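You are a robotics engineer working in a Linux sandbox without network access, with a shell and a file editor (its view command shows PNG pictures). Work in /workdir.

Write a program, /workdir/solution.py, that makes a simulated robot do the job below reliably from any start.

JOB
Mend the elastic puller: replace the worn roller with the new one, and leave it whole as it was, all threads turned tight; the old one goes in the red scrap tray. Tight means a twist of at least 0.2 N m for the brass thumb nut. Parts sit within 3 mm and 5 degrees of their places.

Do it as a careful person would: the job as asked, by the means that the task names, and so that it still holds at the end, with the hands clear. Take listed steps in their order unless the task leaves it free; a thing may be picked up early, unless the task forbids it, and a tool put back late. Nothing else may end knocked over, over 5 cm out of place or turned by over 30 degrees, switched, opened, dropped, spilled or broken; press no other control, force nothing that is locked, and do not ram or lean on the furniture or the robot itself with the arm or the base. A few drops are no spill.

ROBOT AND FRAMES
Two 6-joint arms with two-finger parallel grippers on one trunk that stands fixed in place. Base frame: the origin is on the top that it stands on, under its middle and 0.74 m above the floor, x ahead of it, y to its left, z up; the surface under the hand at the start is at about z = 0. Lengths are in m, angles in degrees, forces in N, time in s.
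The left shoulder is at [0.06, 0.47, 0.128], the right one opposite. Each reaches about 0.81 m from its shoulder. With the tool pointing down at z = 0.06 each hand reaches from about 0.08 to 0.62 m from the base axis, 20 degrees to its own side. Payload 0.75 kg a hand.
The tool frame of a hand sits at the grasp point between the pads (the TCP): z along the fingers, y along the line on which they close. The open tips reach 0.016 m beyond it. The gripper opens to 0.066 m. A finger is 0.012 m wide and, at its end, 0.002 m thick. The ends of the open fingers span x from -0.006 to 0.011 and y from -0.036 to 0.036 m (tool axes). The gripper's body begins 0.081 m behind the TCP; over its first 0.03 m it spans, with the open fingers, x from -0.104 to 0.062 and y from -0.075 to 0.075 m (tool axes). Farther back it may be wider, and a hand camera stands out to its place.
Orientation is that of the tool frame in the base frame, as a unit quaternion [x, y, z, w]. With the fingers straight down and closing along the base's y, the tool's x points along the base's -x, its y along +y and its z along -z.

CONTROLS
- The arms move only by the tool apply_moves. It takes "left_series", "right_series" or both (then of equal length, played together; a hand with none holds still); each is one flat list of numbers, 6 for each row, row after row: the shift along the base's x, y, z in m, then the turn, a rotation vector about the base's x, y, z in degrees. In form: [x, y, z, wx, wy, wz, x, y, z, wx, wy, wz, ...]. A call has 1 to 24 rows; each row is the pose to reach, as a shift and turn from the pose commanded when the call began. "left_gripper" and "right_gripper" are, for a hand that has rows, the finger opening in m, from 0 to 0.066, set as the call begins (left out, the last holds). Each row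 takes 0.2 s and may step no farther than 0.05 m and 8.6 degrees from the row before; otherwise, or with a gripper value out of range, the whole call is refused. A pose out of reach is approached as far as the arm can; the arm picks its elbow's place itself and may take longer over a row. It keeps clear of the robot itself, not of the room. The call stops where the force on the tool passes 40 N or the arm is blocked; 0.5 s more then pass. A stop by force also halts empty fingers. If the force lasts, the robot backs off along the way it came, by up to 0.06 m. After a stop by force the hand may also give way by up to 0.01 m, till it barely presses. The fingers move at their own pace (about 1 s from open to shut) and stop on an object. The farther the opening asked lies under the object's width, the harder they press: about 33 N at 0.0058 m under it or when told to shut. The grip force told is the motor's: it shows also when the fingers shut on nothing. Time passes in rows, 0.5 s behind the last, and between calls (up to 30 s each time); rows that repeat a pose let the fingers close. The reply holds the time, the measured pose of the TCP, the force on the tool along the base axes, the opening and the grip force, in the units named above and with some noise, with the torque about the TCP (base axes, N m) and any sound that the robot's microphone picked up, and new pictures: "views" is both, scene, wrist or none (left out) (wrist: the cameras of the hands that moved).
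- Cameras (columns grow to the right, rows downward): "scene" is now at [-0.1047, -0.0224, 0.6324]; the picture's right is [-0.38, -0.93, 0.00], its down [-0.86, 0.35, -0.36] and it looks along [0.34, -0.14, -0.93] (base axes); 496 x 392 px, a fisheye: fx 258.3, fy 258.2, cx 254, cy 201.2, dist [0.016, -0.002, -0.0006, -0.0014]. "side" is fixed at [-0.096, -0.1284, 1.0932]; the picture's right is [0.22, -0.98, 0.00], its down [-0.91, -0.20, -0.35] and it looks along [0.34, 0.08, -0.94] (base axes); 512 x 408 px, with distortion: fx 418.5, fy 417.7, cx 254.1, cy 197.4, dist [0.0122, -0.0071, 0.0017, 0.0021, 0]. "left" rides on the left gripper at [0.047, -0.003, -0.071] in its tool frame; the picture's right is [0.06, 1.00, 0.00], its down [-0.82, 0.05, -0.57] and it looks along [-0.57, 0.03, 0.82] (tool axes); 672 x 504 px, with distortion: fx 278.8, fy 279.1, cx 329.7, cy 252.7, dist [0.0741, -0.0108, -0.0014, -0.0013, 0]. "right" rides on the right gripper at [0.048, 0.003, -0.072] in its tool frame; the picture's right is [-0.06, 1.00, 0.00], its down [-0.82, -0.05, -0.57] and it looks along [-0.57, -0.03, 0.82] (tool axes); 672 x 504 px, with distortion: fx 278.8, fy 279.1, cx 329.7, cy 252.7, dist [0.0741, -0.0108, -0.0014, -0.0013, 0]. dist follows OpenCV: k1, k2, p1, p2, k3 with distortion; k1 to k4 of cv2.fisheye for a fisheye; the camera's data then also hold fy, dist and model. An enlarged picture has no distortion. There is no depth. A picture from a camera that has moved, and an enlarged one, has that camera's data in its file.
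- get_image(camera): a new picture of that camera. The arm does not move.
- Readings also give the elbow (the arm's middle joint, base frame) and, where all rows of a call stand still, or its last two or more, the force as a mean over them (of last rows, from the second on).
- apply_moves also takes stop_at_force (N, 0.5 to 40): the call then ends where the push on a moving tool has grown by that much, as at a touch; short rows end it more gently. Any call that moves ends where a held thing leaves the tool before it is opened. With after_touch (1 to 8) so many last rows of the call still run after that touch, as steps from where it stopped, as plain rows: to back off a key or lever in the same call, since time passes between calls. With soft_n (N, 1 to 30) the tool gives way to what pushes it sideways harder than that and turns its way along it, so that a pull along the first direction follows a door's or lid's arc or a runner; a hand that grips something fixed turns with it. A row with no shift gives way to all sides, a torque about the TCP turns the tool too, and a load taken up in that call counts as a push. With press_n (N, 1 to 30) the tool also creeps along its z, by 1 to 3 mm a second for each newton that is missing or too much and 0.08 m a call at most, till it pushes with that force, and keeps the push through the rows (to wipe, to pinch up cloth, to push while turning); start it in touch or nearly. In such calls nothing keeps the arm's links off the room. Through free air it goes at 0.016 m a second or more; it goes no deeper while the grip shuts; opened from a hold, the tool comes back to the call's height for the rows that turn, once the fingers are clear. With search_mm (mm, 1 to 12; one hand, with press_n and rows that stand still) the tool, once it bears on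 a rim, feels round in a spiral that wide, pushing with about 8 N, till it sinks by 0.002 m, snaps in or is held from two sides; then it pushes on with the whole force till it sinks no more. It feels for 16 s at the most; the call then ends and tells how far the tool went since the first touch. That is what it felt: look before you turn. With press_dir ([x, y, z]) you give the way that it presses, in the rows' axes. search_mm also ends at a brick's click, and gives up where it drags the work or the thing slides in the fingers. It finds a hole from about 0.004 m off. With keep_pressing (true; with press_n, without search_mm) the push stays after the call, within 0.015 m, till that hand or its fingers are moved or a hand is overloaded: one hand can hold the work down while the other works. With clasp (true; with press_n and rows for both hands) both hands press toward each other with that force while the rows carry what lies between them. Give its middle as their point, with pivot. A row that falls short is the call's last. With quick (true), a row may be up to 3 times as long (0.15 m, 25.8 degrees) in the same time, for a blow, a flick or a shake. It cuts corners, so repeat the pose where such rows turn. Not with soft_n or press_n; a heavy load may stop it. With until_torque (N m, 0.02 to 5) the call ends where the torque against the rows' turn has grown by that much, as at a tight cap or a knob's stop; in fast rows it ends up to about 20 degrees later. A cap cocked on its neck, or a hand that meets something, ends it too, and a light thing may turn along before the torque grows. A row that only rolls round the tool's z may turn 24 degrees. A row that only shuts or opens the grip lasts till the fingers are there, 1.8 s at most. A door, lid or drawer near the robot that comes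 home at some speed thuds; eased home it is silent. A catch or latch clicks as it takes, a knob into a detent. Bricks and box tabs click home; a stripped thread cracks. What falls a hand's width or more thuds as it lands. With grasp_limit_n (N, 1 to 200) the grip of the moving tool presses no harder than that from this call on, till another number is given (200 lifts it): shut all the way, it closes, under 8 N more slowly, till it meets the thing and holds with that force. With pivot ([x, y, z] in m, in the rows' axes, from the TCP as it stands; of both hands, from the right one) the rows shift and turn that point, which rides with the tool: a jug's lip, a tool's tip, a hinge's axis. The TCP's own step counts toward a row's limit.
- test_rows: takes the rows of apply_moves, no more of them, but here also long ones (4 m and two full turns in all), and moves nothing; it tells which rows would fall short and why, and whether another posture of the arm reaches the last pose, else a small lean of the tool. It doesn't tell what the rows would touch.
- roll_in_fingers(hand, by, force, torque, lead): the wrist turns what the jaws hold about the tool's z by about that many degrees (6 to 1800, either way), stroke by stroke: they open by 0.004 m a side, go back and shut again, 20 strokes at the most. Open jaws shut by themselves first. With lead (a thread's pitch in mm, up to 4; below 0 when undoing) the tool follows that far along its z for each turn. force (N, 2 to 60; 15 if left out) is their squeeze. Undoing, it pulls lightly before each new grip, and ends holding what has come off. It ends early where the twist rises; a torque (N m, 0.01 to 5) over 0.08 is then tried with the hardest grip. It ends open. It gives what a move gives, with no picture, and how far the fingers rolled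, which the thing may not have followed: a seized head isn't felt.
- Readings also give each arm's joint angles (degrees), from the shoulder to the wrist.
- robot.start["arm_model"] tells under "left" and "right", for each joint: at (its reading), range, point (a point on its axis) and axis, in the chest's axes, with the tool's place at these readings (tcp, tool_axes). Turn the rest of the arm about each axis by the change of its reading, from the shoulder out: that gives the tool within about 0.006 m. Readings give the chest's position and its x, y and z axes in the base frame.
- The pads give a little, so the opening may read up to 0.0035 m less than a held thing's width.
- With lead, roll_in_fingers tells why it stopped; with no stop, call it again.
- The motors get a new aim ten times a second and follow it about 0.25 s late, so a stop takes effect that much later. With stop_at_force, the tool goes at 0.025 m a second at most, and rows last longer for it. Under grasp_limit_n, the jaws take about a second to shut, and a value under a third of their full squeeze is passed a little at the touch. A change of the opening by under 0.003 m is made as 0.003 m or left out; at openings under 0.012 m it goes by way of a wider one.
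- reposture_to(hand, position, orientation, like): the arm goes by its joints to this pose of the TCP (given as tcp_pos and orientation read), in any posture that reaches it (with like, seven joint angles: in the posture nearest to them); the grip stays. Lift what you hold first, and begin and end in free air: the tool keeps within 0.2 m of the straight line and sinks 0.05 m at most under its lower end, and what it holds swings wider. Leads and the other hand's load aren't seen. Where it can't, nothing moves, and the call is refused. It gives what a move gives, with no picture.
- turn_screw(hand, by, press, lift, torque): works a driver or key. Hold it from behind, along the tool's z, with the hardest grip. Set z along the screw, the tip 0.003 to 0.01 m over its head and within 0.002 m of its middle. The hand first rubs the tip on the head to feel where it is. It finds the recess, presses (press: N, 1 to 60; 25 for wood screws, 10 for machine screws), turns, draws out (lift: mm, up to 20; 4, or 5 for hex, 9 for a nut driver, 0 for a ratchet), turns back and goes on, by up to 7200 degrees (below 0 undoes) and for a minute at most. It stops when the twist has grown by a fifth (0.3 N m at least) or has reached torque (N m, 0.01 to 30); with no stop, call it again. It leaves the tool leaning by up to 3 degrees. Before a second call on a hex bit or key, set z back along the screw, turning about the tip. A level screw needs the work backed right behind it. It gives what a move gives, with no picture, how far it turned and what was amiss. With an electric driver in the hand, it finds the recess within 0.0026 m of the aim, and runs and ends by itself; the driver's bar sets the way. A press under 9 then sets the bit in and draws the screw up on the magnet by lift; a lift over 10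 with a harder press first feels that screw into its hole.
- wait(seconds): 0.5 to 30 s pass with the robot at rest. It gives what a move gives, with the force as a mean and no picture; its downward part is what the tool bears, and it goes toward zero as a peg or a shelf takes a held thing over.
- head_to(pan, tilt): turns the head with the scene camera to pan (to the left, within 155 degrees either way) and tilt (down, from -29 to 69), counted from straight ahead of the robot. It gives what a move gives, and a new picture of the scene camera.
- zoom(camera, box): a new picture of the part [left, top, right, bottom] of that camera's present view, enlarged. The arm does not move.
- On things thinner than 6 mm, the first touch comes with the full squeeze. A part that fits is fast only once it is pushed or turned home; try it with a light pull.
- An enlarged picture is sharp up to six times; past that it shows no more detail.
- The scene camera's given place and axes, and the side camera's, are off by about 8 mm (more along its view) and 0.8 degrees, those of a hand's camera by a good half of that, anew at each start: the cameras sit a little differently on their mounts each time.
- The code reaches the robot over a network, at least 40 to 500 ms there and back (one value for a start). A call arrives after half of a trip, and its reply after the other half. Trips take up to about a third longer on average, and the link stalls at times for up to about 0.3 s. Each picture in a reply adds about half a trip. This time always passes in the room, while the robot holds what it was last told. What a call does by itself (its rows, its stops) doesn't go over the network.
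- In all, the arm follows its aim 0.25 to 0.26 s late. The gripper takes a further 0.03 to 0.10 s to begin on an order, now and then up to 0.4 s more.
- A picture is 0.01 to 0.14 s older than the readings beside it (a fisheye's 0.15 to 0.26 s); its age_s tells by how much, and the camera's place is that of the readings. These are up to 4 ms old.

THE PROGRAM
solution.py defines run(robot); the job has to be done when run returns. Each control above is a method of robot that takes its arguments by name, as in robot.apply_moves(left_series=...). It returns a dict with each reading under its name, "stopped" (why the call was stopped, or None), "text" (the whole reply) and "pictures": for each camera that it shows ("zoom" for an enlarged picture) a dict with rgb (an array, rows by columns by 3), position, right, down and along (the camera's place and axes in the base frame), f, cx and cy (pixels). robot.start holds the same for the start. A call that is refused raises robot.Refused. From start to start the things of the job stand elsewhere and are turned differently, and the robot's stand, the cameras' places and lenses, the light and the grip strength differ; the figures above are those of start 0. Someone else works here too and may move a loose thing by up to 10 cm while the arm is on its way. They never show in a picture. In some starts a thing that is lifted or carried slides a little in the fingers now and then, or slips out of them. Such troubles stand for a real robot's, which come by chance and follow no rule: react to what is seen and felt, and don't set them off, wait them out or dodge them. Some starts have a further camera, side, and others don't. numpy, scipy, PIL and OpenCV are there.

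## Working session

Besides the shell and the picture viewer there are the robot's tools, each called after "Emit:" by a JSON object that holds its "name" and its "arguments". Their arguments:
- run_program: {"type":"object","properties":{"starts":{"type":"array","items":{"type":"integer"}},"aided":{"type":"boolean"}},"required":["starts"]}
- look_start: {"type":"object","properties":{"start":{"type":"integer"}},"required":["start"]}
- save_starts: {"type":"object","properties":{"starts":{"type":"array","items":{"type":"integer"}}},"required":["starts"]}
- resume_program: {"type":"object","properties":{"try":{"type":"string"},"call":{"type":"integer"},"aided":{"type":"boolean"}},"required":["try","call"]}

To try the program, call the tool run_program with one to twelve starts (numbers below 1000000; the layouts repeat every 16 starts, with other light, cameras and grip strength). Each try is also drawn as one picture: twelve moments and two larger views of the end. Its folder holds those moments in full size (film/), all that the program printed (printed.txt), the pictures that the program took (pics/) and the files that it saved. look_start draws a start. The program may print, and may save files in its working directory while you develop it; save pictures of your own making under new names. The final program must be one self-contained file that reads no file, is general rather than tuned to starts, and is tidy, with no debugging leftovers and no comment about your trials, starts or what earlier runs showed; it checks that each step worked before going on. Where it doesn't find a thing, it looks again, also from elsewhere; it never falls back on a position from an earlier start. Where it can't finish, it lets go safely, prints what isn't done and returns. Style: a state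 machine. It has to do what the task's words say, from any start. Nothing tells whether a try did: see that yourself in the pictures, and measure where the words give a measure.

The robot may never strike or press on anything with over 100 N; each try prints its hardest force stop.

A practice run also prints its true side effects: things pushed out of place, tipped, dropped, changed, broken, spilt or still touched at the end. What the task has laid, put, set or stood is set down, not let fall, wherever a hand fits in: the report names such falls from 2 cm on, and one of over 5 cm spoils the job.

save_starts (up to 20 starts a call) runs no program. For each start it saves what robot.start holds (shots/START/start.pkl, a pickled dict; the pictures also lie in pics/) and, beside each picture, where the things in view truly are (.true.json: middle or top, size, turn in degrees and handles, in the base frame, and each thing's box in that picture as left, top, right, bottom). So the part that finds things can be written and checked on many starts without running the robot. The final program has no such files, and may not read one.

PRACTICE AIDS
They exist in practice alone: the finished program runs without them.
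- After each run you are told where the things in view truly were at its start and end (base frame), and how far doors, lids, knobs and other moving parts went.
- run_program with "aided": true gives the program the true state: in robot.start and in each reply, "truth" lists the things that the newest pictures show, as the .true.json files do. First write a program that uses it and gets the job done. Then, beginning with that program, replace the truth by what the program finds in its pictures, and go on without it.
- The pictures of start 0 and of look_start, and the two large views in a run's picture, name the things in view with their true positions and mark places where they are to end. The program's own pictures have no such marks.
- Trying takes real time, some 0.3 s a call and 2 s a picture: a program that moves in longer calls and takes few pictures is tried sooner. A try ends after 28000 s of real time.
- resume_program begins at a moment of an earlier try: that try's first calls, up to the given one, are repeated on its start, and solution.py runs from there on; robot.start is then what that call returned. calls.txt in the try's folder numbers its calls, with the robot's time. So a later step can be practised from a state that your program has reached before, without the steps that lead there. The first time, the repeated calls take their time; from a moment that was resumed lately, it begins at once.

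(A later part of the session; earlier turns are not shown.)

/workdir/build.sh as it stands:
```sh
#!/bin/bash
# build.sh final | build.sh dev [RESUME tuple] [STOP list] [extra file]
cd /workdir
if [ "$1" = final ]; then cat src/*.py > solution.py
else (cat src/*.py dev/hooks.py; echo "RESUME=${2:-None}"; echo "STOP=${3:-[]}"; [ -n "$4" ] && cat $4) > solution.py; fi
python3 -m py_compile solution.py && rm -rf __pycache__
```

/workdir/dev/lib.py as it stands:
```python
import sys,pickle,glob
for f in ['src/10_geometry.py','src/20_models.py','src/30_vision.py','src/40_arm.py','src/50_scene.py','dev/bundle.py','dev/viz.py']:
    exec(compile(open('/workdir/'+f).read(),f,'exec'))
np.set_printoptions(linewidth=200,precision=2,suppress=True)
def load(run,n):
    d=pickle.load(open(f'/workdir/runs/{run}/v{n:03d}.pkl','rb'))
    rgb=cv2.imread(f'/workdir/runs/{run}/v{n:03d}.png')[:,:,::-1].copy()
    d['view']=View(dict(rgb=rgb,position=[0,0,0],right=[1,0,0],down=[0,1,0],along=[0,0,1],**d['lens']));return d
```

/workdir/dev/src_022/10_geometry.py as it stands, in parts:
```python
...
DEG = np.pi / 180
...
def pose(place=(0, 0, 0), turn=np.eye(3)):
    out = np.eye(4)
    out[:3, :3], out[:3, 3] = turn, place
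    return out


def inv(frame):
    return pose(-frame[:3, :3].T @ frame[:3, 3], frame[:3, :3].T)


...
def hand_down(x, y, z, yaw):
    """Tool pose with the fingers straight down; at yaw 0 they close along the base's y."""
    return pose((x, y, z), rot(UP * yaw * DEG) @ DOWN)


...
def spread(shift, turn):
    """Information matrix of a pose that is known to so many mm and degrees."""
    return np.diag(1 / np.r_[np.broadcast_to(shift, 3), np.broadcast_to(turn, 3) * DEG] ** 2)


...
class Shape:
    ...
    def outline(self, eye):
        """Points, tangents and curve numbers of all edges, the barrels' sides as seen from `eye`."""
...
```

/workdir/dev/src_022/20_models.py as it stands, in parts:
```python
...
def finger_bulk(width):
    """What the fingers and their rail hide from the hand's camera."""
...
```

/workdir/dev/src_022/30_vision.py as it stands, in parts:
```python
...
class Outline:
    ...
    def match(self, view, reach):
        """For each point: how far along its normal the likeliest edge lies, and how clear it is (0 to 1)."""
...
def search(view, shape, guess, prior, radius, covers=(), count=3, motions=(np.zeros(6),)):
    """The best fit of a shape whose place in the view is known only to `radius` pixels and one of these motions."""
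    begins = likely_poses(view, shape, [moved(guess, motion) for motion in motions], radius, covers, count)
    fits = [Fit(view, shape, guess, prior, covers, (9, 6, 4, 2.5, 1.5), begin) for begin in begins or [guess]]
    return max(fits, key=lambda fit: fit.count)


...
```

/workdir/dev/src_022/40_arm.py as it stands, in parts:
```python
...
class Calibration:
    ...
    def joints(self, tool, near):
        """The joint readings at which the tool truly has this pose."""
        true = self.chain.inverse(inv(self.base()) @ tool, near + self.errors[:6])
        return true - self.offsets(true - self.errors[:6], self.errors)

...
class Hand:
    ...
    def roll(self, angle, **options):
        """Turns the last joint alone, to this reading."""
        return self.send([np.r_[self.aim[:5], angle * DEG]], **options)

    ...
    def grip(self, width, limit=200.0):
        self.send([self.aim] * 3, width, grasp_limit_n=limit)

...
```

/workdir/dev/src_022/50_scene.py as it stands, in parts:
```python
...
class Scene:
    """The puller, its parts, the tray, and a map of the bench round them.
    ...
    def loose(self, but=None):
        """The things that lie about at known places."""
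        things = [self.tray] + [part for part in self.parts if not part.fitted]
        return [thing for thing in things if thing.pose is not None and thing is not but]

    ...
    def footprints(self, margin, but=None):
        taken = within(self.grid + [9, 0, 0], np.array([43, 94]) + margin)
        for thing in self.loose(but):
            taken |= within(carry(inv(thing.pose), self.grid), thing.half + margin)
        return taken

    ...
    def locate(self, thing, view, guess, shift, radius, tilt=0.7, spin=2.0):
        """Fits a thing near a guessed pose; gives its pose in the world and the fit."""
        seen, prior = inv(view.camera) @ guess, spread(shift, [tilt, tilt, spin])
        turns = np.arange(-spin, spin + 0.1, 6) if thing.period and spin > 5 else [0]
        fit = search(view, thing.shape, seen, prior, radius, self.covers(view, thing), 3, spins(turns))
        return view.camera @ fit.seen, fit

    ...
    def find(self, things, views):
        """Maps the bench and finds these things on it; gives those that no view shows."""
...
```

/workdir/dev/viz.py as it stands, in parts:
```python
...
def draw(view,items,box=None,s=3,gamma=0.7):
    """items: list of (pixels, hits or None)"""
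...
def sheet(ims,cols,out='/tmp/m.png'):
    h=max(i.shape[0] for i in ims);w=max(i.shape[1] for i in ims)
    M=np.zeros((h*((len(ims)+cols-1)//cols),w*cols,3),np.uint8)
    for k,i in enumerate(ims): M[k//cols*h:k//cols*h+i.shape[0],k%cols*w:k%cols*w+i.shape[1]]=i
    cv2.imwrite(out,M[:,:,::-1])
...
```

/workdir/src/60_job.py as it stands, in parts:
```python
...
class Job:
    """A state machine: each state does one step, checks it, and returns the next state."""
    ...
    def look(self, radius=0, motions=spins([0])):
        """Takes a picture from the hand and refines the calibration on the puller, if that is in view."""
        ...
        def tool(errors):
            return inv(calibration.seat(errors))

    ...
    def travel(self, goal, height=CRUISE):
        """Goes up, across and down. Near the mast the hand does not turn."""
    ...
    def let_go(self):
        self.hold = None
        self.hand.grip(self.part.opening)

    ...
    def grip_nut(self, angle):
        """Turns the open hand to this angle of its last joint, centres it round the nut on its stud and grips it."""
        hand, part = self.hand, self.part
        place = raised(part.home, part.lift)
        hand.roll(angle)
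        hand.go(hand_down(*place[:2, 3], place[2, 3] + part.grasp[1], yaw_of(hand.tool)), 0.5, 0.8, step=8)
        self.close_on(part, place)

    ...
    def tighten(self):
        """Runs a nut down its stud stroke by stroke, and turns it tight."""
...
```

```bash
cd /workdir; grep -n -A62 '== 572\|== 57[0-9] put_on' runs/022_start29/log.txt | cut -c1-190 | head -90
```

```text
252:== 574 put_on left thumb nut t=1069 real 1191
253-  look 577 0.73 n285 res [-0.21  0.1   0.13] at [  1.    55.79 167.06] yaw -148
254-  held 0.79 [-0.74 -0.06 23.83] vs grasp [-0.05 -0.02 -0.61  0.52 -0.02 -0.01] w23.7 n 70/70 lean 0.6 
255-  look 579 0.64 n237 res [-0.15 -0.05  0.08] at [  1.15  55.2  158.25] yaw -148
256-  held 0.76 [-0.71 -0.08 23.81] vs grasp [-0.07  0.   -0.58  0.42  0.01  0.04] w23.7 n 67/70 lean 0.5 
257-  lined [  0.15  54.18 126.62] tilt 0.1 F[ 2.5  2.8 -0.2] T0.02 w23.7 g34
258-== 588 screw_on left thumb nut t=1096 real 1227
259-  dip 3.0 [ -0.29  53.08 125.13] F[-4.6 -7.8 -2.1] T0.02 w23.7 g33
260-  along True [  1.4   55.68 152.93] F[-2.4 -4.  -2.7] T0.03 w23.7 g33
261-screw_on: the thread of the left thumb nut did not catch
262-== 593 recover left thumb nut t=1105 real 1239
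263-  slide True miss [-0.34 -0.66 -0.87] F[-1.   0.4 -2. ] T-0.02 w23.7 g33
264-  shake 0.0 [  0.86  54.92 170.63] F[ 2.   4.4 -0.5] T-0.04 w23.7 g33
265-  look 600 0.70 n298 res [ 0.08 -0.28 -0.05] at [  0.97  55.48 170.58] yaw -88
266-  held 0.82 [-7.14 -0.16 22.82] vs grasp [0. 0. 0. 0. 0. 0.] w23.7 n 72/72 lean 19.6 
267-  * SLID
268-== 600 choose left thumb nut t=1115 real 1253
269-== 600 set_down left thumb nut t=1115 real 1253
270-  look 603 0.68 n324 res [ 0.1  -0.07  0.01] at [ -24.4  -137.97  157.47] yaw -45
271-  held 0.90 [-7.16 -0.14 22.72] vs grasp [ 0.01 -0.05  0.09  0.15 -0.05  0.  ] w23.7 n 80/78 lean 19.4 
272-  look 605 0.49 n65 res [0.23 0.02 0.38] at [ -21.63 -138.3    63.59] yaw -46
273-  held 0.88 [-7.13 -0.15 22.71] vs grasp [ 0.   -0.03  0.11  0.14 -0.04  0.  ] w23.7 n 77/78 lean 19.4 
274-  slide True miss [0.15 0.03 0.53] F[-1.6  0.1 -2.1] T-0.19 w23.7 g33
275-  look 610 0.55 n79 res [ 0.35 -0.24  0.31] at [ -23.   -137.68   67.81] yaw -45
276-  locate left thumb nut 0.91 n102 [ -23.98 -136.6    -0.07] d [ 0.02  1.4  -0.07] yaw 45.0
277-== 610 choose left thumb nut t=1133 real 1280
278-== 610 pick_up left thumb nut t=1133 real 1280
279-  look 613 0.54 n55 res [ 0.15 -0.04 -0.05] at [ -24.9  -137.19   73.17] yaw -75
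280-  locate left thumb nut 0.94 n122 [ -23.76 -136.88   -0.18] d [ 0.22 -0.28 -0.18] yaw 42.2
281-  look 615 0.72 n51 res [ 0.41 -0.02  0.04] at [ -22.63 -136.48   38.37] yaw -78
282-  locate left thumb nut 0.83 n107 [ -24.04 -137.     -0.4 ] d [-0.28 -0.11 -0.4 ] yaw 42.4
283-  grip [ -24.02 -137.02   24.28] F[ 0.4  1.2 -0.2] T-0.01 w24.2 g33
284-  look 621 0.70 n51 res [ 0.34 -0.19 -0.03] at [ -24.44 -137.4    49.42] yaw -78
285-  held 0.77 [-0.39 -0.03 24.61] vs grasp [-0.26 -0.39 -0.33  0.07 -0.05  0.01] w24.2 n 70/71 lean 0.2 
286-== 621 choose left thumb nut t=1153 real 1300
287-== 621 put_on left thumb nut t=1153 real 1300
288-  look 625 0.71 n285 res [-0.19  0.    0.13] at [  0.9   53.5  167.02] yaw -148
289-  held 0.78 [ 0.56 -0.08 25.01] vs grasp [0. 0. 0. 0. 0. 0.] w23.7 n 68/68 lean 3.8 
290-  * SLID
291-put_on: the left thumb nut has slid in the fingers
292-== 625 recover left thumb nut t=1166 real 1319
293-  slide True miss [0.   0.56 2.84] F[-0.1 -1.8 -0.6] T0.12 w23.7 g33
294-  shake 0.0 [  0.6   54.56 175.65] F[-3.4 -5.1 -3.9] T-0.02 w23.7 g33
295-  look 630 0.73 n310 res [-0.24  0.02  0.19] at [  0.99  54.93 175.51] yaw -148
296-  held 0.73 [ 0.5   0.01 25.09] vs grasp [ 0.04 -0.1  -0.08  0.02 -0.01  0.  ] w23.7 n 65/64 lean 3.8 
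297-== 630 choose left thumb nut t=1174 real 1329
298-== 630 set_down left thumb nut t=1174 real 1329
299-  look 633 0.51 n63 res [-0.08 -0.04  0.02] at [ -24.52 -137.83  155.63] yaw 30
300-  held 0.99 [ 0.39 -0.04 24.8 ] vs grasp [-0.04 -0.15  0.22 -0.55  0.31 -0.  ] w23.7 n 87/89 lean 3.2 
301-  look 635 0.59 n21 res [ 0.09 -0.18 -0.12] at [ -25.52 -138.69   65.02] yaw 30
302-  held 0.99 [ 0.39  0.03 24.98] vs grasp [ 0.01 -0.2   0.04 -0.45  0.18 -0.  ] w23.7 n 87/87 lean 3.3 
303-  slide True miss [ 0.35 -0.6   1.71] F[1.5 0.6 3.8] T0.03 w23.7 g33
304-  look 640 0.76 n48 res [ 0.07 -0.11 -0.04] at [ -23.2  -139.43   70.16] yaw 30
305-  locate left thumb nut 0.95 n124 [ -23.08 -138.53   -0.02] d [ 0.92 -0.53 -0.02] yaw 150.0
306-== 640 choose left thumb nut t=1195 real 1358
307-== 640 pick_up left thumb nut t=1195 real 1358
308-  look 644 0.59 n54 res [ 0.34 -0.12  0.01] at [ -24.51 -139.44   71.76] yaw -75
309-  locate left thumb nut 0.98 n126 [ -23.27 -138.39   -0.24] d [-0.19  0.14 -0.24] yaw 147.3
310-  look 646 0.63 n52 res [ 0.47 -0.12  0.03] at [ -23.73 -138.58   39.53] yaw -63
311-  locate left thumb nut 0.93 n121 [ -23.32 -138.54   -0.27] d [-0.05 -0.15 -0.27] yaw 147.7
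312-  grip [ -22.47 -137.98   23.5 ] F[0.9 0.  0. ] T0.04 w24.8 g33
313-  look 651 0.53 n52 res [0.44 0.02 0.07] at [ -22.73 -138.04   48.85] yaw -63
314-  held 0.92 [-0.27  0.06 23.8 ] vs grasp [-0.25  0.07 -0.3  -0.14 -0.04 -0.01] w24.8 n 88/90 lean 0.3 
```

```bash
cd /workdir; cat > dev/u1.py <<'EOF'
def patch(j):
    def undo(tag):
        h=j.hand;p=j.part
        j.travel(hand_down(*p.home[:2,3],175,60));h.grip(p.opening);j.look()
        h.roll(100)
        fr=[]
        for a in (97,94,91): h.roll(a);fr.append(h.twist)
        j.grip_nut(88)
        out=[]
        for a in list(range(86,50,-2))+[40,30,20]:
            h.roll(a);out.append((round(h.joints[5]/DEG,1),h.twist))
        print('UNDO',tag,p.name,'free',fr,out)
        j.let_go();p.lift=0.2
    def survey():
        for j.part in j.nuts:
            undo('as built')
            j.tighten()
        for j.part in j.nuts:
            undo('mine')
        return None
    j.survey=survey
EOF
./build.sh dev None "[]" dev/u1.py
```

```text
(no output)
```

Emit:
{"name": "run_program", "arguments": {"starts": [25,27]}}

```text
start 25: the program ran to its end; ended at 0 s after 0 calls; force stops 0; side effects: none; picture: runs/023_start25/film.png
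truly, at the start (base frame, m): new roller middle [0.271, 0.027, 0.013], turned 76.0 degrees; side flange middle [0.345, -0.11, 0.098], turned -90.0 degrees; bearing bridge middle [0.345, -0.11, 0.111], turned -90.0 degrees; brass thumb nut middle [0.345, -0.056, 0.125], turned -90.0 degrees; brass thumb nut middle [0.345, -0.164, 0.125], turned -90.0 degrees; hand wheel middle [0.345, -0.11, 0.128], turned -90.0 degrees; worn roller middle [0.345, -0.11, 0.079], turned -90.0 degrees; red scrap tray top [0.195, -0.135, 0.004], turned -162.0 degrees; cartridge heater middle [0.358, 0.425, 0.03], turned -90.0 degrees; cartridge heater middle [0.322, 0.425, 0.03], turned -90.0 degrees; elastic puller leaflet middle [0.547, -0.304, 0.133], turned -86.0 degrees; cup die leaflet middle [0.604, 0.285, 0.133], turned -90.0 degrees; ceramic spacer middle [0.335, 0.16, 0.014], turned -90.0 degrees; scrap tray middle [0.195, -0.135, 0.015], turned -162.0 degrees; ceramic spacer middle [0.28, 0.16, 0.014], turned -90.0 degrees; insulating plate middle [0.41, 0.125, 0.011], turned -90.0 degrees
truly, at the end (base frame, m): new roller middle [0.271, 0.027, 0.013], turned 76.0 degrees; side flange middle [0.345, -0.11, 0.098], turned -90.0 degrees; bearing bridge middle [0.345, -0.11, 0.111], turned -90.0 degrees; brass thumb nut middle [0.345, -0.056, 0.125], turned -90.0 degrees; brass thumb nut middle [0.345, -0.164, 0.125], turned -90.0 degrees; hand wheel middle [0.345, -0.11, 0.128], turned -90.0 degrees; worn roller middle [0.345, -0.11, 0.079], turned -90.0 degrees; red scrap tray top [0.195, -0.135, 0.004], turned -162.0 degrees; cartridge heater middle [0.358, 0.425, 0.03], turned -90.0 degrees; cartridge heater middle [0.322, 0.425, 0.03], turned -90.0 degrees; elastic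 puller leaflet middle [0.547, -0.304, 0.133], turned -86.0 degrees; cup die leaflet middle [0.604, 0.285, 0.133], turned -90.0 degrees; ceramic spacer middle [0.335, 0.16, 0.014], turned -90.0 degrees; scrap tray middle [0.195, -0.135, 0.015], turned -162.0 degrees; ceramic spacer middle [0.28, 0.16, 0.014], turned -90.0 degrees; insulating plate middle [0.41, 0.125, 0.011], turned -90.0 degrees
CRASH 't=%.0f real %.0f'%(j.hand.reply['clock'],time.time()-t))
    ~~~~~~~~~~^^^
  File "solution.py", line 1750, in checkpoint
    with open(f'c{r.n:04d}.pkl','wb') as f: P(f).dump(j)
                                            ~~~~~~~~~^^^
AttributeError: Can't get local object 'patch.<locals>.survey'

start 27: the program ran to its end; ended at 0 s after 0 calls; force stops 0; side effects: none; picture: runs/023_start27/film.png
truly, at the start (base frame, m): new roller middle [0.183, -0.017, 0.013], turned -24.0 degrees; side flange middle [0.245, -0.16, 0.098], turned -90.0 degrees; bearing bridge middle [0.245, -0.16, 0.111], turned -90.0 degrees; brass thumb nut middle [0.245, -0.106, 0.125], turned -90.0 degrees; brass thumb nut middle [0.245, -0.214, 0.125], turned -90.0 degrees; hand wheel middle [0.245, -0.16, 0.128], turned -90.0 degrees; worn roller middle [0.245, -0.16, 0.079], turned -90.0 degrees; red scrap tray top [0.079, -0.199, 0.004], turned -93.0 degrees; elastic puller leaflet middle [0.434, -0.33, 0.133], turned -92.0 degrees; cartridge heater middle [0.258, 0.375, 0.03], turned -90.0 degrees; cartridge heater middle [0.222, 0.375, 0.03], turned -90.0 degrees; cup die leaflet middle [0.504, 0.235, 0.133], turned -90.0 degrees; cartridge heater middle [0.186, 0.375, 0.03], turned -90.0 degrees; scrap tray middle [0.079, -0.199, 0.015], turned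 -93.0 degrees; blue-tipped underwire middle [0.42, 0.86, 0.066], turned -90.0 degrees; blue-tipped underwire middle [0.464, 0.86, 0.066], turned -90.0 degrees
truly, at the end (base frame, m): new roller middle [0.183, -0.017, 0.013], turned -24.0 degrees; side flange middle [0.245, -0.16, 0.098], turned -90.0 degrees; bearing bridge middle [0.245, -0.16, 0.111], turned -90.0 degrees; brass thumb nut middle [0.245, -0.106, 0.125], turned -90.0 degrees; brass thumb nut middle [0.245, -0.214, 0.125], turned -90.0 degrees; hand wheel middle [0.245, -0.16, 0.128], turned -90.0 degrees; worn roller middle [0.245, -0.16, 0.079], turned -90.0 degrees; red scrap tray top [0.079, -0.199, 0.004], turned -93.0 degrees; elastic puller leaflet middle [0.434, -0.33, 0.133], turned -92.0 degrees; cartridge heater middle [0.258, 0.375, 0.03], turned -90.0 degrees; cartridge heater middle [0.222, 0.375, 0.03], turned -90.0 degrees; cup die leaflet middle [0.504, 0.235, 0.133], turned -90.0 degrees; cartridge heater middle [0.186, 0.375, 0.03], turned -90.0 degrees; scrap tray middle [0.079, -0.199, 0.015], turned -93.0 degrees; blue-tipped underwire middle [0.42, 0.86, 0.066], turned -90.0 degrees; blue-tipped underwire middle [0.464, 0.86, 0.066], turned -90.0 degrees
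CRASH 't=%.0f real %.0f'%(j.hand.reply['clock'],time.time()-t))
    ~~~~~~~~~~^^^
  File "solution.py", line 1750, in checkpoint
    with open(f'c{r.n:04d}.pkl','wb') as f: P(f).dump(j)
                                            ~~~~~~~~~^^^
AttributeError: Can't get local object 'patch.<locals>.survey'
```

```bash
cd /workdir; cat > dev/u1.py <<'EOF'
def undo(j,tag):
    h=j.hand;p=j.part
    j.travel(hand_down(*p.home[:2,3],175,60));h.grip(p.opening);j.look()
    h.roll(100)
    fr=[]
    for a in (97,94,91): h.roll(a);fr.append(h.twist)
    j.grip_nut(88)
    out=[]
    for a in list(range(86,50,-2))+[40,30,20]:
        h.roll(a);out.append((float(round(h.joints[5]/DEG,1)),h.twist))
    print('UNDO',tag,p.name,'free',fr,out)
    j.let_go();p.lift=0.2
def survey(j):
    for j.part in j.nuts:
        undo(j,'as built')
        j.tighten()
    for j.part in j.nuts:
        undo(j,'mine')
    return None
Job.survey=survey
EOF
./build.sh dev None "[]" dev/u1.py
```

```text
(no output)
```

Emit:
{"name": "run_program", "arguments": {"starts": [25,27]}}

```text
start 25: the program ran to its end; ended at 281 s after 211 calls; force stops 0; side effects: none; picture: runs/024_start25/film.png
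truly, at the start (base frame, m): new roller middle [0.271, 0.027, 0.013], turned 76.0 degrees; side flange middle [0.345, -0.11, 0.098], turned -90.0 degrees; bearing bridge middle [0.345, -0.11, 0.111], turned -90.0 degrees; brass thumb nut middle [0.345, -0.056, 0.125], turned -90.0 degrees; brass thumb nut middle [0.345, -0.164, 0.125], turned -90.0 degrees; hand wheel middle [0.345, -0.11, 0.128], turned -90.0 degrees; worn roller middle [0.345, -0.11, 0.079], turned -90.0 degrees; red scrap tray top [0.195, -0.135, 0.004], turned -162.0 degrees; cartridge heater middle [0.358, 0.425, 0.03], turned -90.0 degrees; cartridge heater middle [0.322, 0.425, 0.03], turned -90.0 degrees; elastic puller leaflet middle [0.547, -0.304, 0.133], turned -86.0 degrees; cup die leaflet middle [0.604, 0.285, 0.133], turned -90.0 degrees; ceramic spacer middle [0.335, 0.16, 0.014], turned -90.0 degrees; scrap tray middle [0.195, -0.135, 0.015], turned -162.0 degrees; ceramic spacer middle [0.28, 0.16, 0.014], turned -90.0 degrees; insulating plate middle [0.41, 0.125, 0.011], turned -90.0 degrees
truly, at the end (base frame, m): new roller middle [0.271, 0.027, 0.013], turned 76.0 degrees; side flange middle [0.345, -0.11, 0.098], turned -90.0 degrees; bearing bridge middle [0.345, -0.11, 0.111], turned -90.0 degrees; brass thumb nut middle [0.345, -0.056, 0.125], turned -37.0 degrees; brass thumb nut middle [0.345, -0.164, 0.125], turned -46.0 degrees; hand wheel middle [0.345, -0.11, 0.128], turned -90.0 degrees; worn roller middle [0.345, -0.11, 0.079], turned -90.0 degrees; red scrap tray top [0.195, -0.135, 0.004], turned -162.0 degrees; steel thumb nut middle [0.335, 0.1, 0.012], turned -90.0 degrees; steel thumb nut middle [0.28, 0.1, 0.012], turned -90.0 degrees; scrap tray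 middle [0.195, -0.135, 0.015], turned -162.0 degrees; insulating plate middle [0.41, 0.125, 0.011], turned -90.0 degrees; ceramic spacer middle [0.335, 0.16, 0.014], turned -90.0 degrees; cartridge heater middle [0.358, 0.425, 0.03], turned -90.0 degrees; ceramic spacer middle [0.28, 0.16, 0.014], turned -90.0 degrees; cartridge heater middle [0.322, 0.425, 0.03], turned -90.0 degrees

start 27: the program ran to its end; ended at 309 s after 205 calls; force stops 0; side effects: none; picture: runs/024_start27/film.png
truly, at the start (base frame, m): new roller middle [0.183, -0.017, 0.013], turned -24.0 degrees; side flange middle [0.245, -0.16, 0.098], turned -90.0 degrees; bearing bridge middle [0.245, -0.16, 0.111], turned -90.0 degrees; brass thumb nut middle [0.245, -0.106, 0.125], turned -90.0 degrees; brass thumb nut middle [0.245, -0.214, 0.125], turned -90.0 degrees; hand wheel middle [0.245, -0.16, 0.128], turned -90.0 degrees; worn roller middle [0.245, -0.16, 0.079], turned -90.0 degrees; red scrap tray top [0.079, -0.199, 0.004], turned -93.0 degrees; elastic puller leaflet middle [0.434, -0.33, 0.133], turned -92.0 degrees; cartridge heater middle [0.258, 0.375, 0.03], turned -90.0 degrees; cartridge heater middle [0.222, 0.375, 0.03], turned -90.0 degrees; cup die leaflet middle [0.504, 0.235, 0.133], turned -90.0 degrees; cartridge heater middle [0.186, 0.375, 0.03], turned -90.0 degrees; scrap tray middle [0.079, -0.199, 0.015], turned -93.0 degrees; blue-tipped underwire middle [0.42, 0.86, 0.066], turned -90.0 degrees; blue-tipped underwire middle [0.464, 0.86, 0.066], turned -90.0 degrees
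truly, at the end (base frame, m): new roller middle [0.183, -0.017, 0.013], turned -24.0 degrees; side flange middle [0.245, -0.16, 0.098], turned -90.0 degrees; bearing bridge middle [0.245, -0.16, 0.111], turned -90.0 degrees; brass thumb nut middle [0.245, -0.106, 0.125], turned -28.0 degrees; brass thumb nut middle [0.245, -0.214, 0.125], turned -37.0 degrees; hand wheel middle [0.245, -0.16, 0.128], turned -90.0 degrees; worn roller middle [0.245, -0.16, 0.079], turned -90.0 degrees; red scrap tray top [0.079, -0.199, 0.004], turned -93.0 degrees; steel thumb nut middle [0.235, 0.05, 0.012], turned -90.0 degrees; steel thumb nut middle [0.18, 0.05, 0.012], turned -90.0 degrees; scrap tray middle [0.079, -0.199, 0.015], turned -93.0 degrees; insulating plate middle [0.31, 0.075, 0.011], turned -90.0 degrees; ceramic spacer middle [0.235, 0.11, 0.014], turned -90.0 degrees; ceramic spacer middle [0.18, 0.11, 0.014], turned -90.0 degrees; elastic puller leaflet middle [0.434, -0.33, 0.133], turned -92.0 degrees; cartridge heater middle [0.258, 0.375, 0.03], turned -90.0 degrees
```

```bash
cd /workdir; grep -h 'UNDO\|turn_home\|Trace\|Error' runs/024_start*/log.txt | cut -c1-500
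```

```text
UNDO as built right thumb nut free [-0.1, -0.07, -0.07] [(86.5, -0.19), (84.6, -0.19), (82.5, -0.16), (80.6, -0.13), (78.4, -0.13), (76.5, -0.11), (74.7, -0.14), (72.6, -0.12), (70.7, -0.1), (68.4, -0.11), (66.6, -0.11), (64.6, -0.14), (62.8, -0.12), (60.5, -0.15), (58.7, -0.13), (56.6, -0.09), (54.5, -0.11), (52.7, -0.11), (40.8, -0.14), (30.3, -0.09), (20.3, -0.06)]
  turn_home 0.43 drag 0.07 j6 -69 [  0.34 -54.03 139.11] F[ 3.1  1.2 -0.4] T0.50 w23.7 g33
UNDO as built left thumb nut free [-0.1, -0.11, -0.09] [(86.9, -0.17), (84.4, -0.14), (82.7, -0.17), (80.5, -0.1), (78.8, -0.14), (76.6, -0.13), (74.7, -0.09), (72.3, -0.09), (70.7, -0.08), (68.5, -0.12), (66.7, -0.08), (64.7, -0.14), (62.6, -0.11), (60.7, -0.11), (58.5, -0.05), (56.5, -0.1), (54.4, -0.11), (52.5, -0.12), (40.7, -0.12), (30.3, -0.12), (20.5, -0.12)]
  turn_home 0.35 drag 0.10 j6 -62 [  0.06  54.94 139.55] F[5.1 6.5 1.4] T0.45 w23.7 g33
UNDO mine right thumb nut free [-0.1, -0.09, -0.11] [(86.9, -0.3), (84.9, -0.28), (82.8, -0.25), (80.4, -0.1), (78.6, -0.1), (76.4, -0.12), (74.9, -0.28), (72.8, -0.26), (70.7, -0.35), (68.6, -0.27), (66.9, -0.35), (64.7, -0.23), (62.3, -0.17), (60.5, -0.13), (58.2, -0.13), (56.3, -0.13), (54.4, -0.1), (52.6, -0.09), (40.6, -0.11), (30.5, -0.11), (20.7, -0.1)]
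UNDO mine left thumb nut free [-0.08, -0.05, -0.09] [(86.5, -0.15), (84.5, -0.2), (82.9, -0.3), (80.7, -0.32), (78.9, -0.38), (76.8, -0.34), (74.7, -0.26), (72.5, -0.25), (70.9, -0.2), (68.4, -0.2), (66.7, -0.1), (64.4, -0.14), (62.4, -0.14), (60.5, -0.11), (58.6, -0.09), (56.6, -0.09), (54.7, -0.1), (52.6, -0.11), (40.6, -0.08), (30.5, -0.11), (20.5, -0.11)]
UNDO as built right thumb nut free [-0.11, -0.1, -0.09] [(86.8, -0.21), (84.7, -0.23), (82.7, -0.2), (80.7, -0.17), (78.7, -0.13), (76.3, -0.08), (74.8, -0.13), (72.9, -0.12), (70.3, -0.07), (68.5, -0.12), (66.7, -0.16), (64.7, -0.1), (62.4, -0.11), (61.0, -0.1), (58.8, -0.15), (56.5, -0.12), (54.5, -0.11), (52.6, -0.11), (40.5, -0.14), (30.5, -0.11), (20.4, -0.13)]
  turn_home 0.44 drag 0.10 j6 -57 [  0.07 -53.6  139.84] F[ 2.2  0.3 -0.1] T0.54 w23.8 g34
UNDO as built left thumb nut free [-0.06, -0.11, -0.09] [(86.5, -0.2), (84.4, -0.22), (82.4, -0.19), (80.6, -0.11), (78.6, -0.12), (76.3, -0.13), (74.1, -0.08), (72.2, -0.11), (70.3, -0.1), (68.7, -0.16), (66.5, -0.15), (64.3, -0.11), (62.2, -0.11), (60.3, -0.08), (58.7, -0.14), (56.1, -0.08), (54.6, -0.15), (52.3, -0.14), (40.3, -0.12), (30.6, -0.12), (20.6, -0.1)]
  turn_home 0.35 drag 0.09 j6 -79 [  0.02  53.89 139.42] F[ 0.3 -1.6 -0.2] T0.44 w24.8 g34
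UNDO mine right thumb nut free [-0.09, -0.07, -0.08] [(86.4, -0.26), (84.6, -0.29), (82.4, -0.37), (80.5, -0.42), (78.5, -0.34), (76.6, -0.38), (74.5, -0.25), (72.4, -0.22), (70.2, -0.19), (68.1, -0.14), (66.1, -0.14), (64.3, -0.13), (62.0, -0.11), (60.2, -0.11), (58.5, -0.15), (56.1, -0.09), (54.2, -0.16), (52.1, -0.08), (40.6, -0.17), (30.7, -0.11), (20.5, -0.11)]
UNDO mine left thumb nut free [-0.06, -0.05, -0.1] [(86.4, -0.29), (84.3, -0.3), (82.5, -0.23), (80.4, -0.19), (78.3, -0.18), (76.4, -0.17), (74.6, -0.11), (72.1, -0.09), (70.1, -0.13), (68.4, -0.16), (66.3, -0.1), (64.0, -0.09), (62.4, -0.13), (60.1, -0.15), (58.5, -0.09), (56.2, -0.11), (53.9, -0.08), (52.1, -0.13), (40.1, -0.06), (30.3, -0.04), (20.1, -0.08)]
```

```bash
cd /workdir; cat dev/viz.py; cat > dev/stats.py <<'EOF'
import sys,re,glob,collections,numpy as np
H=collections.defaultdict(list)
for run in sys.argv[1:]:
  for f in sorted(glob.glob(f'/workdir/runs/{run}*/log.txt')):
    part='';n=0
    for l in open(f):
        if l.startswith('==') and 'END' not in l: part=' '.join(l[:l.find(' t=')].split()[3:])
        if l.startswith('  look'): n=int(l.split()[1])
        tag=f.split('/')[-2]+':%d'%n
        if l.startswith('  held'): H['held '+part.replace('left ','').replace('right ','')].append((float(l.split()[1]),tag))
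        m=re.match(r'  locate ([a-z ]+) ([\d.]+)',l)
        if m and float(m[2])>0.2: H['loc '+m[1].replace('left ','').replace('right ','')].append((float(m[2]),tag))
for k,v in sorted(H.items()):
    v.sort();print(k,len(v),'median',v[len(v)//2][0],v[:3])
EOF
python3 dev/stats.py 022
```

```text
import cv2, numpy as np
def draw(view,items,box=None,s=3,gamma=0.7):
    """items: list of (pixels, hits or None)"""
    x0,y0,x1,y1=box or (0,0,view.width,view.height)
    im=view.rgb[y0:y1,x0:x1]; im=(255*(im/255.)**gamma).astype(np.uint8)
    im=np.ascontiguousarray(cv2.resize(im,None,fx=s,fy=s,interpolation=cv2.INTER_CUBIC))
    for px,h in items:
        for i,(u,v) in enumerate(px):
            c=(0,255,255) if h is None else ((0,255,0) if h[i]>0.3 else (255,0,0))
            if abs(u)<5000 and abs(v)<5000: cv2.circle(im,(int(((u-x0+.5)*s-.5)*16),int(((v-y0+.5)*s-.5)*16)),14 if s>1.5 else 8,c,-1,cv2.LINE_AA,4)
    return im
def sheet(ims,cols,out='/tmp/m.png'):
    h=max(i.shape[0] for i in ims);w=max(i.shape[1] for i in ims)
    M=np.zeros((h*((len(ims)+cols-1)//cols),w*cols,3),np.uint8)
    for k,i in enumerate(ims): M[k//cols*h:k//cols*h+i.shape[0],k%cols*w:k%cols*w+i.shape[1]]=i
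    cv2.imwrite(out,M[:,:,::-1])
def ticks(im,box,s,step=20):
    x0,y0,x1,y1=box
    for x in range(-(-x0//step)*step,x1,step):
        X=int((x-x0+.5)*s); cv2.line(im,(X,0),(X,8),(255,0,0)); cv2.putText(im,str(x),(X-12,20),0,.4,(255,0,0))
    for y in range(-(-y0//step)*step,y1,step):
        Y=int((y-y0+.5)*s); cv2.line(im,(0,Y),(8,Y),(255,0,0)); cv2.putText(im,str(y),(10,Y+4),0,.4,(255,0,0))
    return im
held bridge 72 median 0.95 [(0.84, '022_start25:312'), (0.85, '022_start17:412'), (0.87, '022_start19:435')]
held flange 72 median 0.86 [(0.54, '022_start21:413'), (0.64, '022_start21:307'), (0.65, '022_start17:382')]
held hand wheel 72 median 0.7 [(0.57, '022_start22:783'), (0.58, '022_start22:780'), (0.59, '022_start22:786')]
held new roller 36 median 0.98 [(0.87, '022_start22:367'), (0.87, '022_start25:389'), (0.88, '022_start30:362')]
held thumb nut 155 median 0.83 [(0.66, '022_start25:475'), (0.67, '022_start22:498'), (0.68, '022_start27:604')]
held worn roller 38 median 0.92 [(0.82, '022_start20:367'), (0.82, '022_start25:367'), (0.85, '022_start20:365')]
loc bridge 39 median 0.99 [(0.88, '022_start20:456'), (0.9, '022_start20:313'), (0.9, '022_start20:458')]
loc flange 36 median 0.86 [(0.72, '022_start27:311'), (0.73, '022_start21:313'), (0.73, '022_start27:400')]
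loc hand wheel 36 median 0.78 [(0.56, '022_start23:59'), (0.6, '022_start24:851'), (0.64, '022_start23:762')]
loc new roller 24 median 0.94 [(0.82, '022_start19:350'), (0.82, '022_start22:359'), (0.84, '022_start25:378')]
loc scrap tray 37 median 0.93 [(0.54, '022_start21:334'), (0.72, '022_start27:782'), (0.8, '022_start24:346')]
loc thumb nut 79 median 0.9 [(0.69, '022_start20:158'), (0.73, '022_start20:489'), (0.75, '022_start22:494')]
loc worn roller 24 median 0.93 [(0.81, '022_start25:786'), (0.86, '022_start20:855'), (0.87, '022_start17:756')]
```

```bash
cd /workdir; cat > dev/w3.py <<'EOF'
exec(open('/workdir/dev/lib.py').read())
def scene_of(d):
    s=Scene();s.tint=d['tint']
    for p,f,q in zip(s.parts,d['fitted'],d['poses']): p.fitted=f;p.pose=q
    s.tray.pose=d['poses'][-1]
    v=d['view'];tool=inv(d['seat']);v.camera=d['tool']@d['seat']
    v.fingers=[(finger_bulk(d['width']),tool,1.5)]
    part=next((p for p in s.parts if p.name==d['part']),None)
    v.covers=v.fingers+([] if d['hold'] is None else [(part.shape,tool@d['hold'],2.0)])
    return s,v,part
def crop(v,fit,s=3,pad=25):
    px=fit.outline.pixels;c=(px.min(0)+px.max(0))/2;r=int(max((px.max(0)-px.min(0)).max()/2+pad,40))
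    x0=int(np.clip(c[0]-r,0,v.width-2*r if v.width>2*r else 0));y0=int(np.clip(c[1]-r,0,max(v.height-2*r,0)))
    return draw(v,[(px,fit.hits)],(x0,y0,x0+2*r,y0+2*r),240/r)
if __name__=='__main__':
  ims=[]
  for run,n in (('022_start21',413),('022_start22',783),('022_start17',382)):
    s,v,part=scene_of(d:=load(run,n))
    fit=search(v,part.shape,inv(d['seat'])@d['grasped'],spread((1.5,1.5,.5),(.5,.5,3)),8,v.fingers);print(fit.share);ims.append(crop(v,fit))
  for run,n,k in (('022_start23',59,0),('022_start24',851,0),('022_start21',334,7)):
    s,v,part=scene_of(d:=load(run,n));t=(s.parts+[s.tray])[k]
    p,fit=s.locate(t,v,t.pose,(5,5,.7),15,spin=6);print(fit.share,p[:3,3],t.pose[:3,3]);ims.append(crop(v,fit))
  sheet(ims,3)
EOF
python3 dev/w3.py
```

```text
0.5420506795247396
0.5716995046108584
0.6527860399702905
0.5557877997390362 [-94.69  18.05   0.16] [-96.  18.   0.]
0.5950515999281702 [-94.82  -6.96   0.02] [-95.29  -5.54   0.  ]
0.5423873533685524 [-180.5   -54.54    0.02] [-169.83  -50.62    0.  ]
```

View /tmp/m.png

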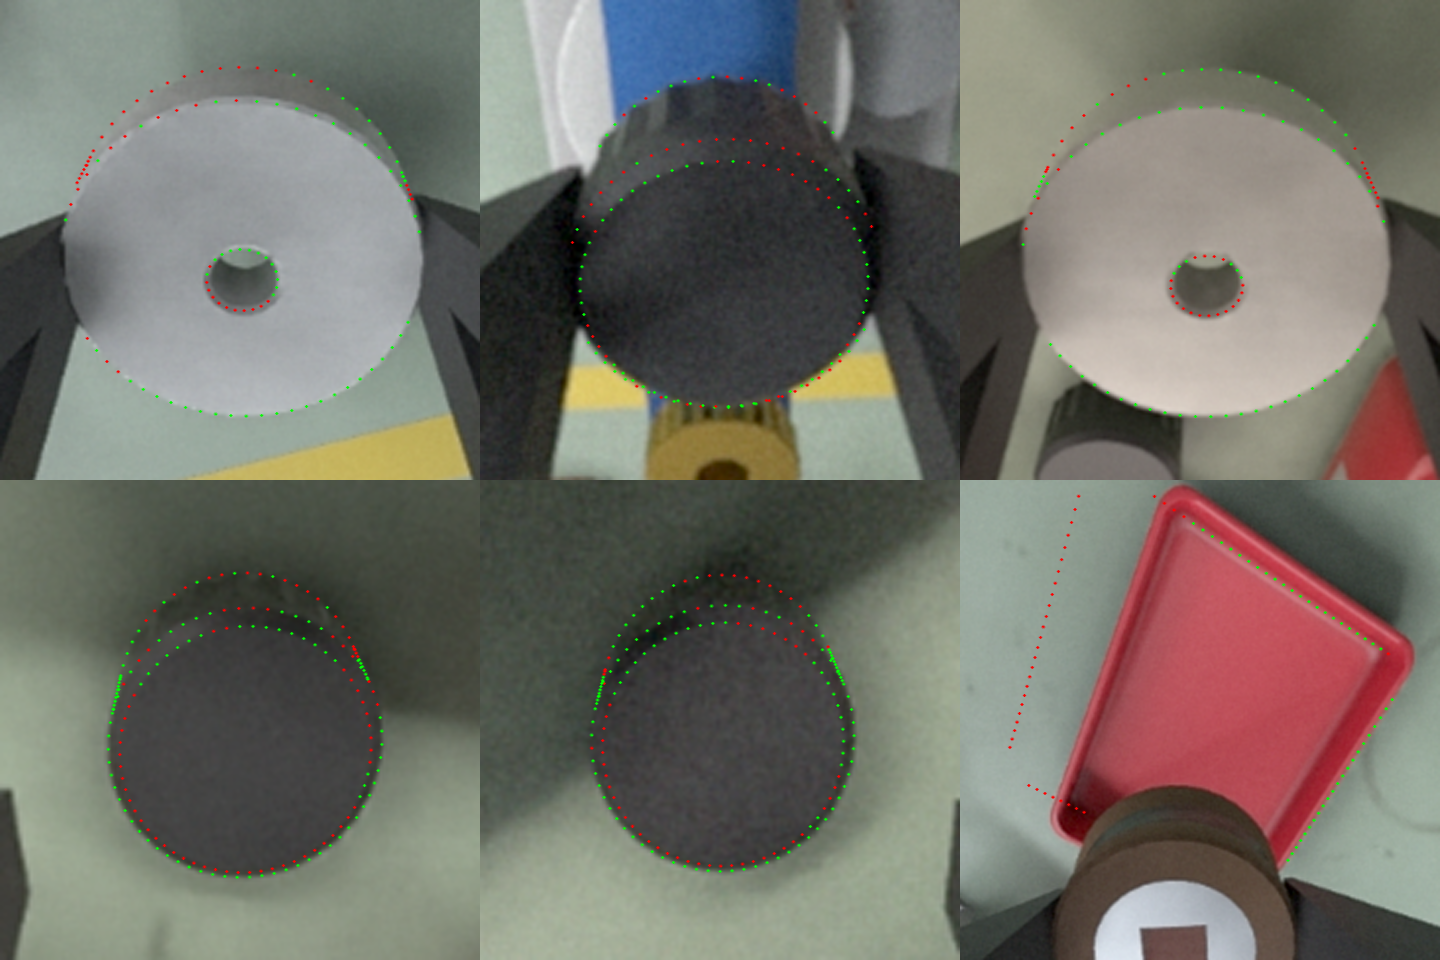

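```bash
cd /workdir; cat > dev/off.py <<'EOF'
exec(open('/workdir/dev/lib.py').read())
exec(compile(open('/workdir/src/60_job.py').read(),'60','exec'))
exec(open('/workdir/dev/w3.py').read().split("exec(open('/workdir/dev/lib.py').read())")[1].split("if __name__")[0])
def job(run,n):
    class U(pickle.Unpickler):
        def persistent_load(s,k): return globals()[k]
    return U(open(f'/workdir/runs/{run}/c{n:04d}.pkl','rb')).load()
def mapim(s,k=3):
    im=np.zeros((*s.bare.shape,3),np.uint8);im[s.bare]=(60,120,60);im[s.heights>12]=(200,0,0);im[...,2]=s.heights.clip(0,255)
    im[s.footprints(0)]=(255,255,255)
    return cv2.resize(im[::-1,::-1],None,fx=k,fy=k,interpolation=cv2.INTER_NEAREST)
EOF
cat > dev/w4.py <<'EOF'
exec(open('/workdir/dev/off.py').read())
ims=[]
for n in (330,454,823,848):
    import glob
    ns=sorted(int(f[-8:-4]) for f in glob.glob('/workdir/runs/022_start24/c*.pkl'));n=min(ns,key=lambda m:abs(m-n))
    j=job('022_start24',n);ims.append(mapim(j.scene,2));print(n,[(t.name,t.pose[:2,3].round()) for t in j.scene.loose()])
sheet(ims,2)
EOF
python3 dev/w4.py; grep -n 'found' runs/022_start24/log.txt | cut -c1-400
```

```text
327 [('scrap tray', array([-152., -121.])), ('hand wheel', array([-95.,  -7.])), ('right thumb nut', array([-121.,   41.])), ('left thumb nut', array([ -23., -137.])), ('bridge', array([ -23., -210.])), ('flange', array([-167.,   -5.])), ('new roller', array([-175.,  109.]))]
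454 [('scrap tray', array([-150., -128.])), ('hand wheel', array([-94.,  -7.])), ('right thumb nut', array([ -23., -137.])), ('left thumb nut', array([-122.,   41.])), ('bridge', array([ -22., -210.])), ('worn roller', array([-148., -121.]))]
823 [('scrap tray', array([-151., -121.])), ('hand wheel', array([-94.,  -7.])), ('worn roller', array([-149., -121.]))]
848 [('scrap tray', array([-151., -119.])), ('hand wheel', array([-95.,  -6.])), ('worn roller', array([-148., -121.]))]
20:  found [('scrap tray', array([-152., -121.,    0.]), 12), ('new roller', array([-175.,  109.,    0.]), 41)]
193:  found [('scrap tray', array([-150., -128.,    0.]), 11), ('hand wheel', array([-94.,  -7.,   0.]), 0), ('right thumb nut', array([ -23., -137.,    0.]), -2), ('left thumb nut', array([-122.,   41.,    0.]), 0), ('bridge', array([ -22., -210.,    0.]), -90), ('flange', array([-225.,   61.,    0.]), 0), ('worn roller', array([-148., -121.,    4.]), -19)]
238:  found [('scrap tray', array([-151., -121.,    0.]), 13), ('hand wheel', array([-94.,  -7.,   0.]), 0), ('right thumb nut', array([ -23., -137.,    0.]), -6), ('left thumb nut', array([-122.,   41.,    0.]), 0), ('bridge', array([ -23., -210.,    0.]), -90), ('worn roller', array([-149., -121.,    4.]), -20)]
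342:  found [('scrap tray', array([-151., -119.,    0.]), 11), ('hand wheel', array([-95.,  -6.,   0.]), 0), ('worn roller', array([-148., -121.,    4.]), -19)]
```

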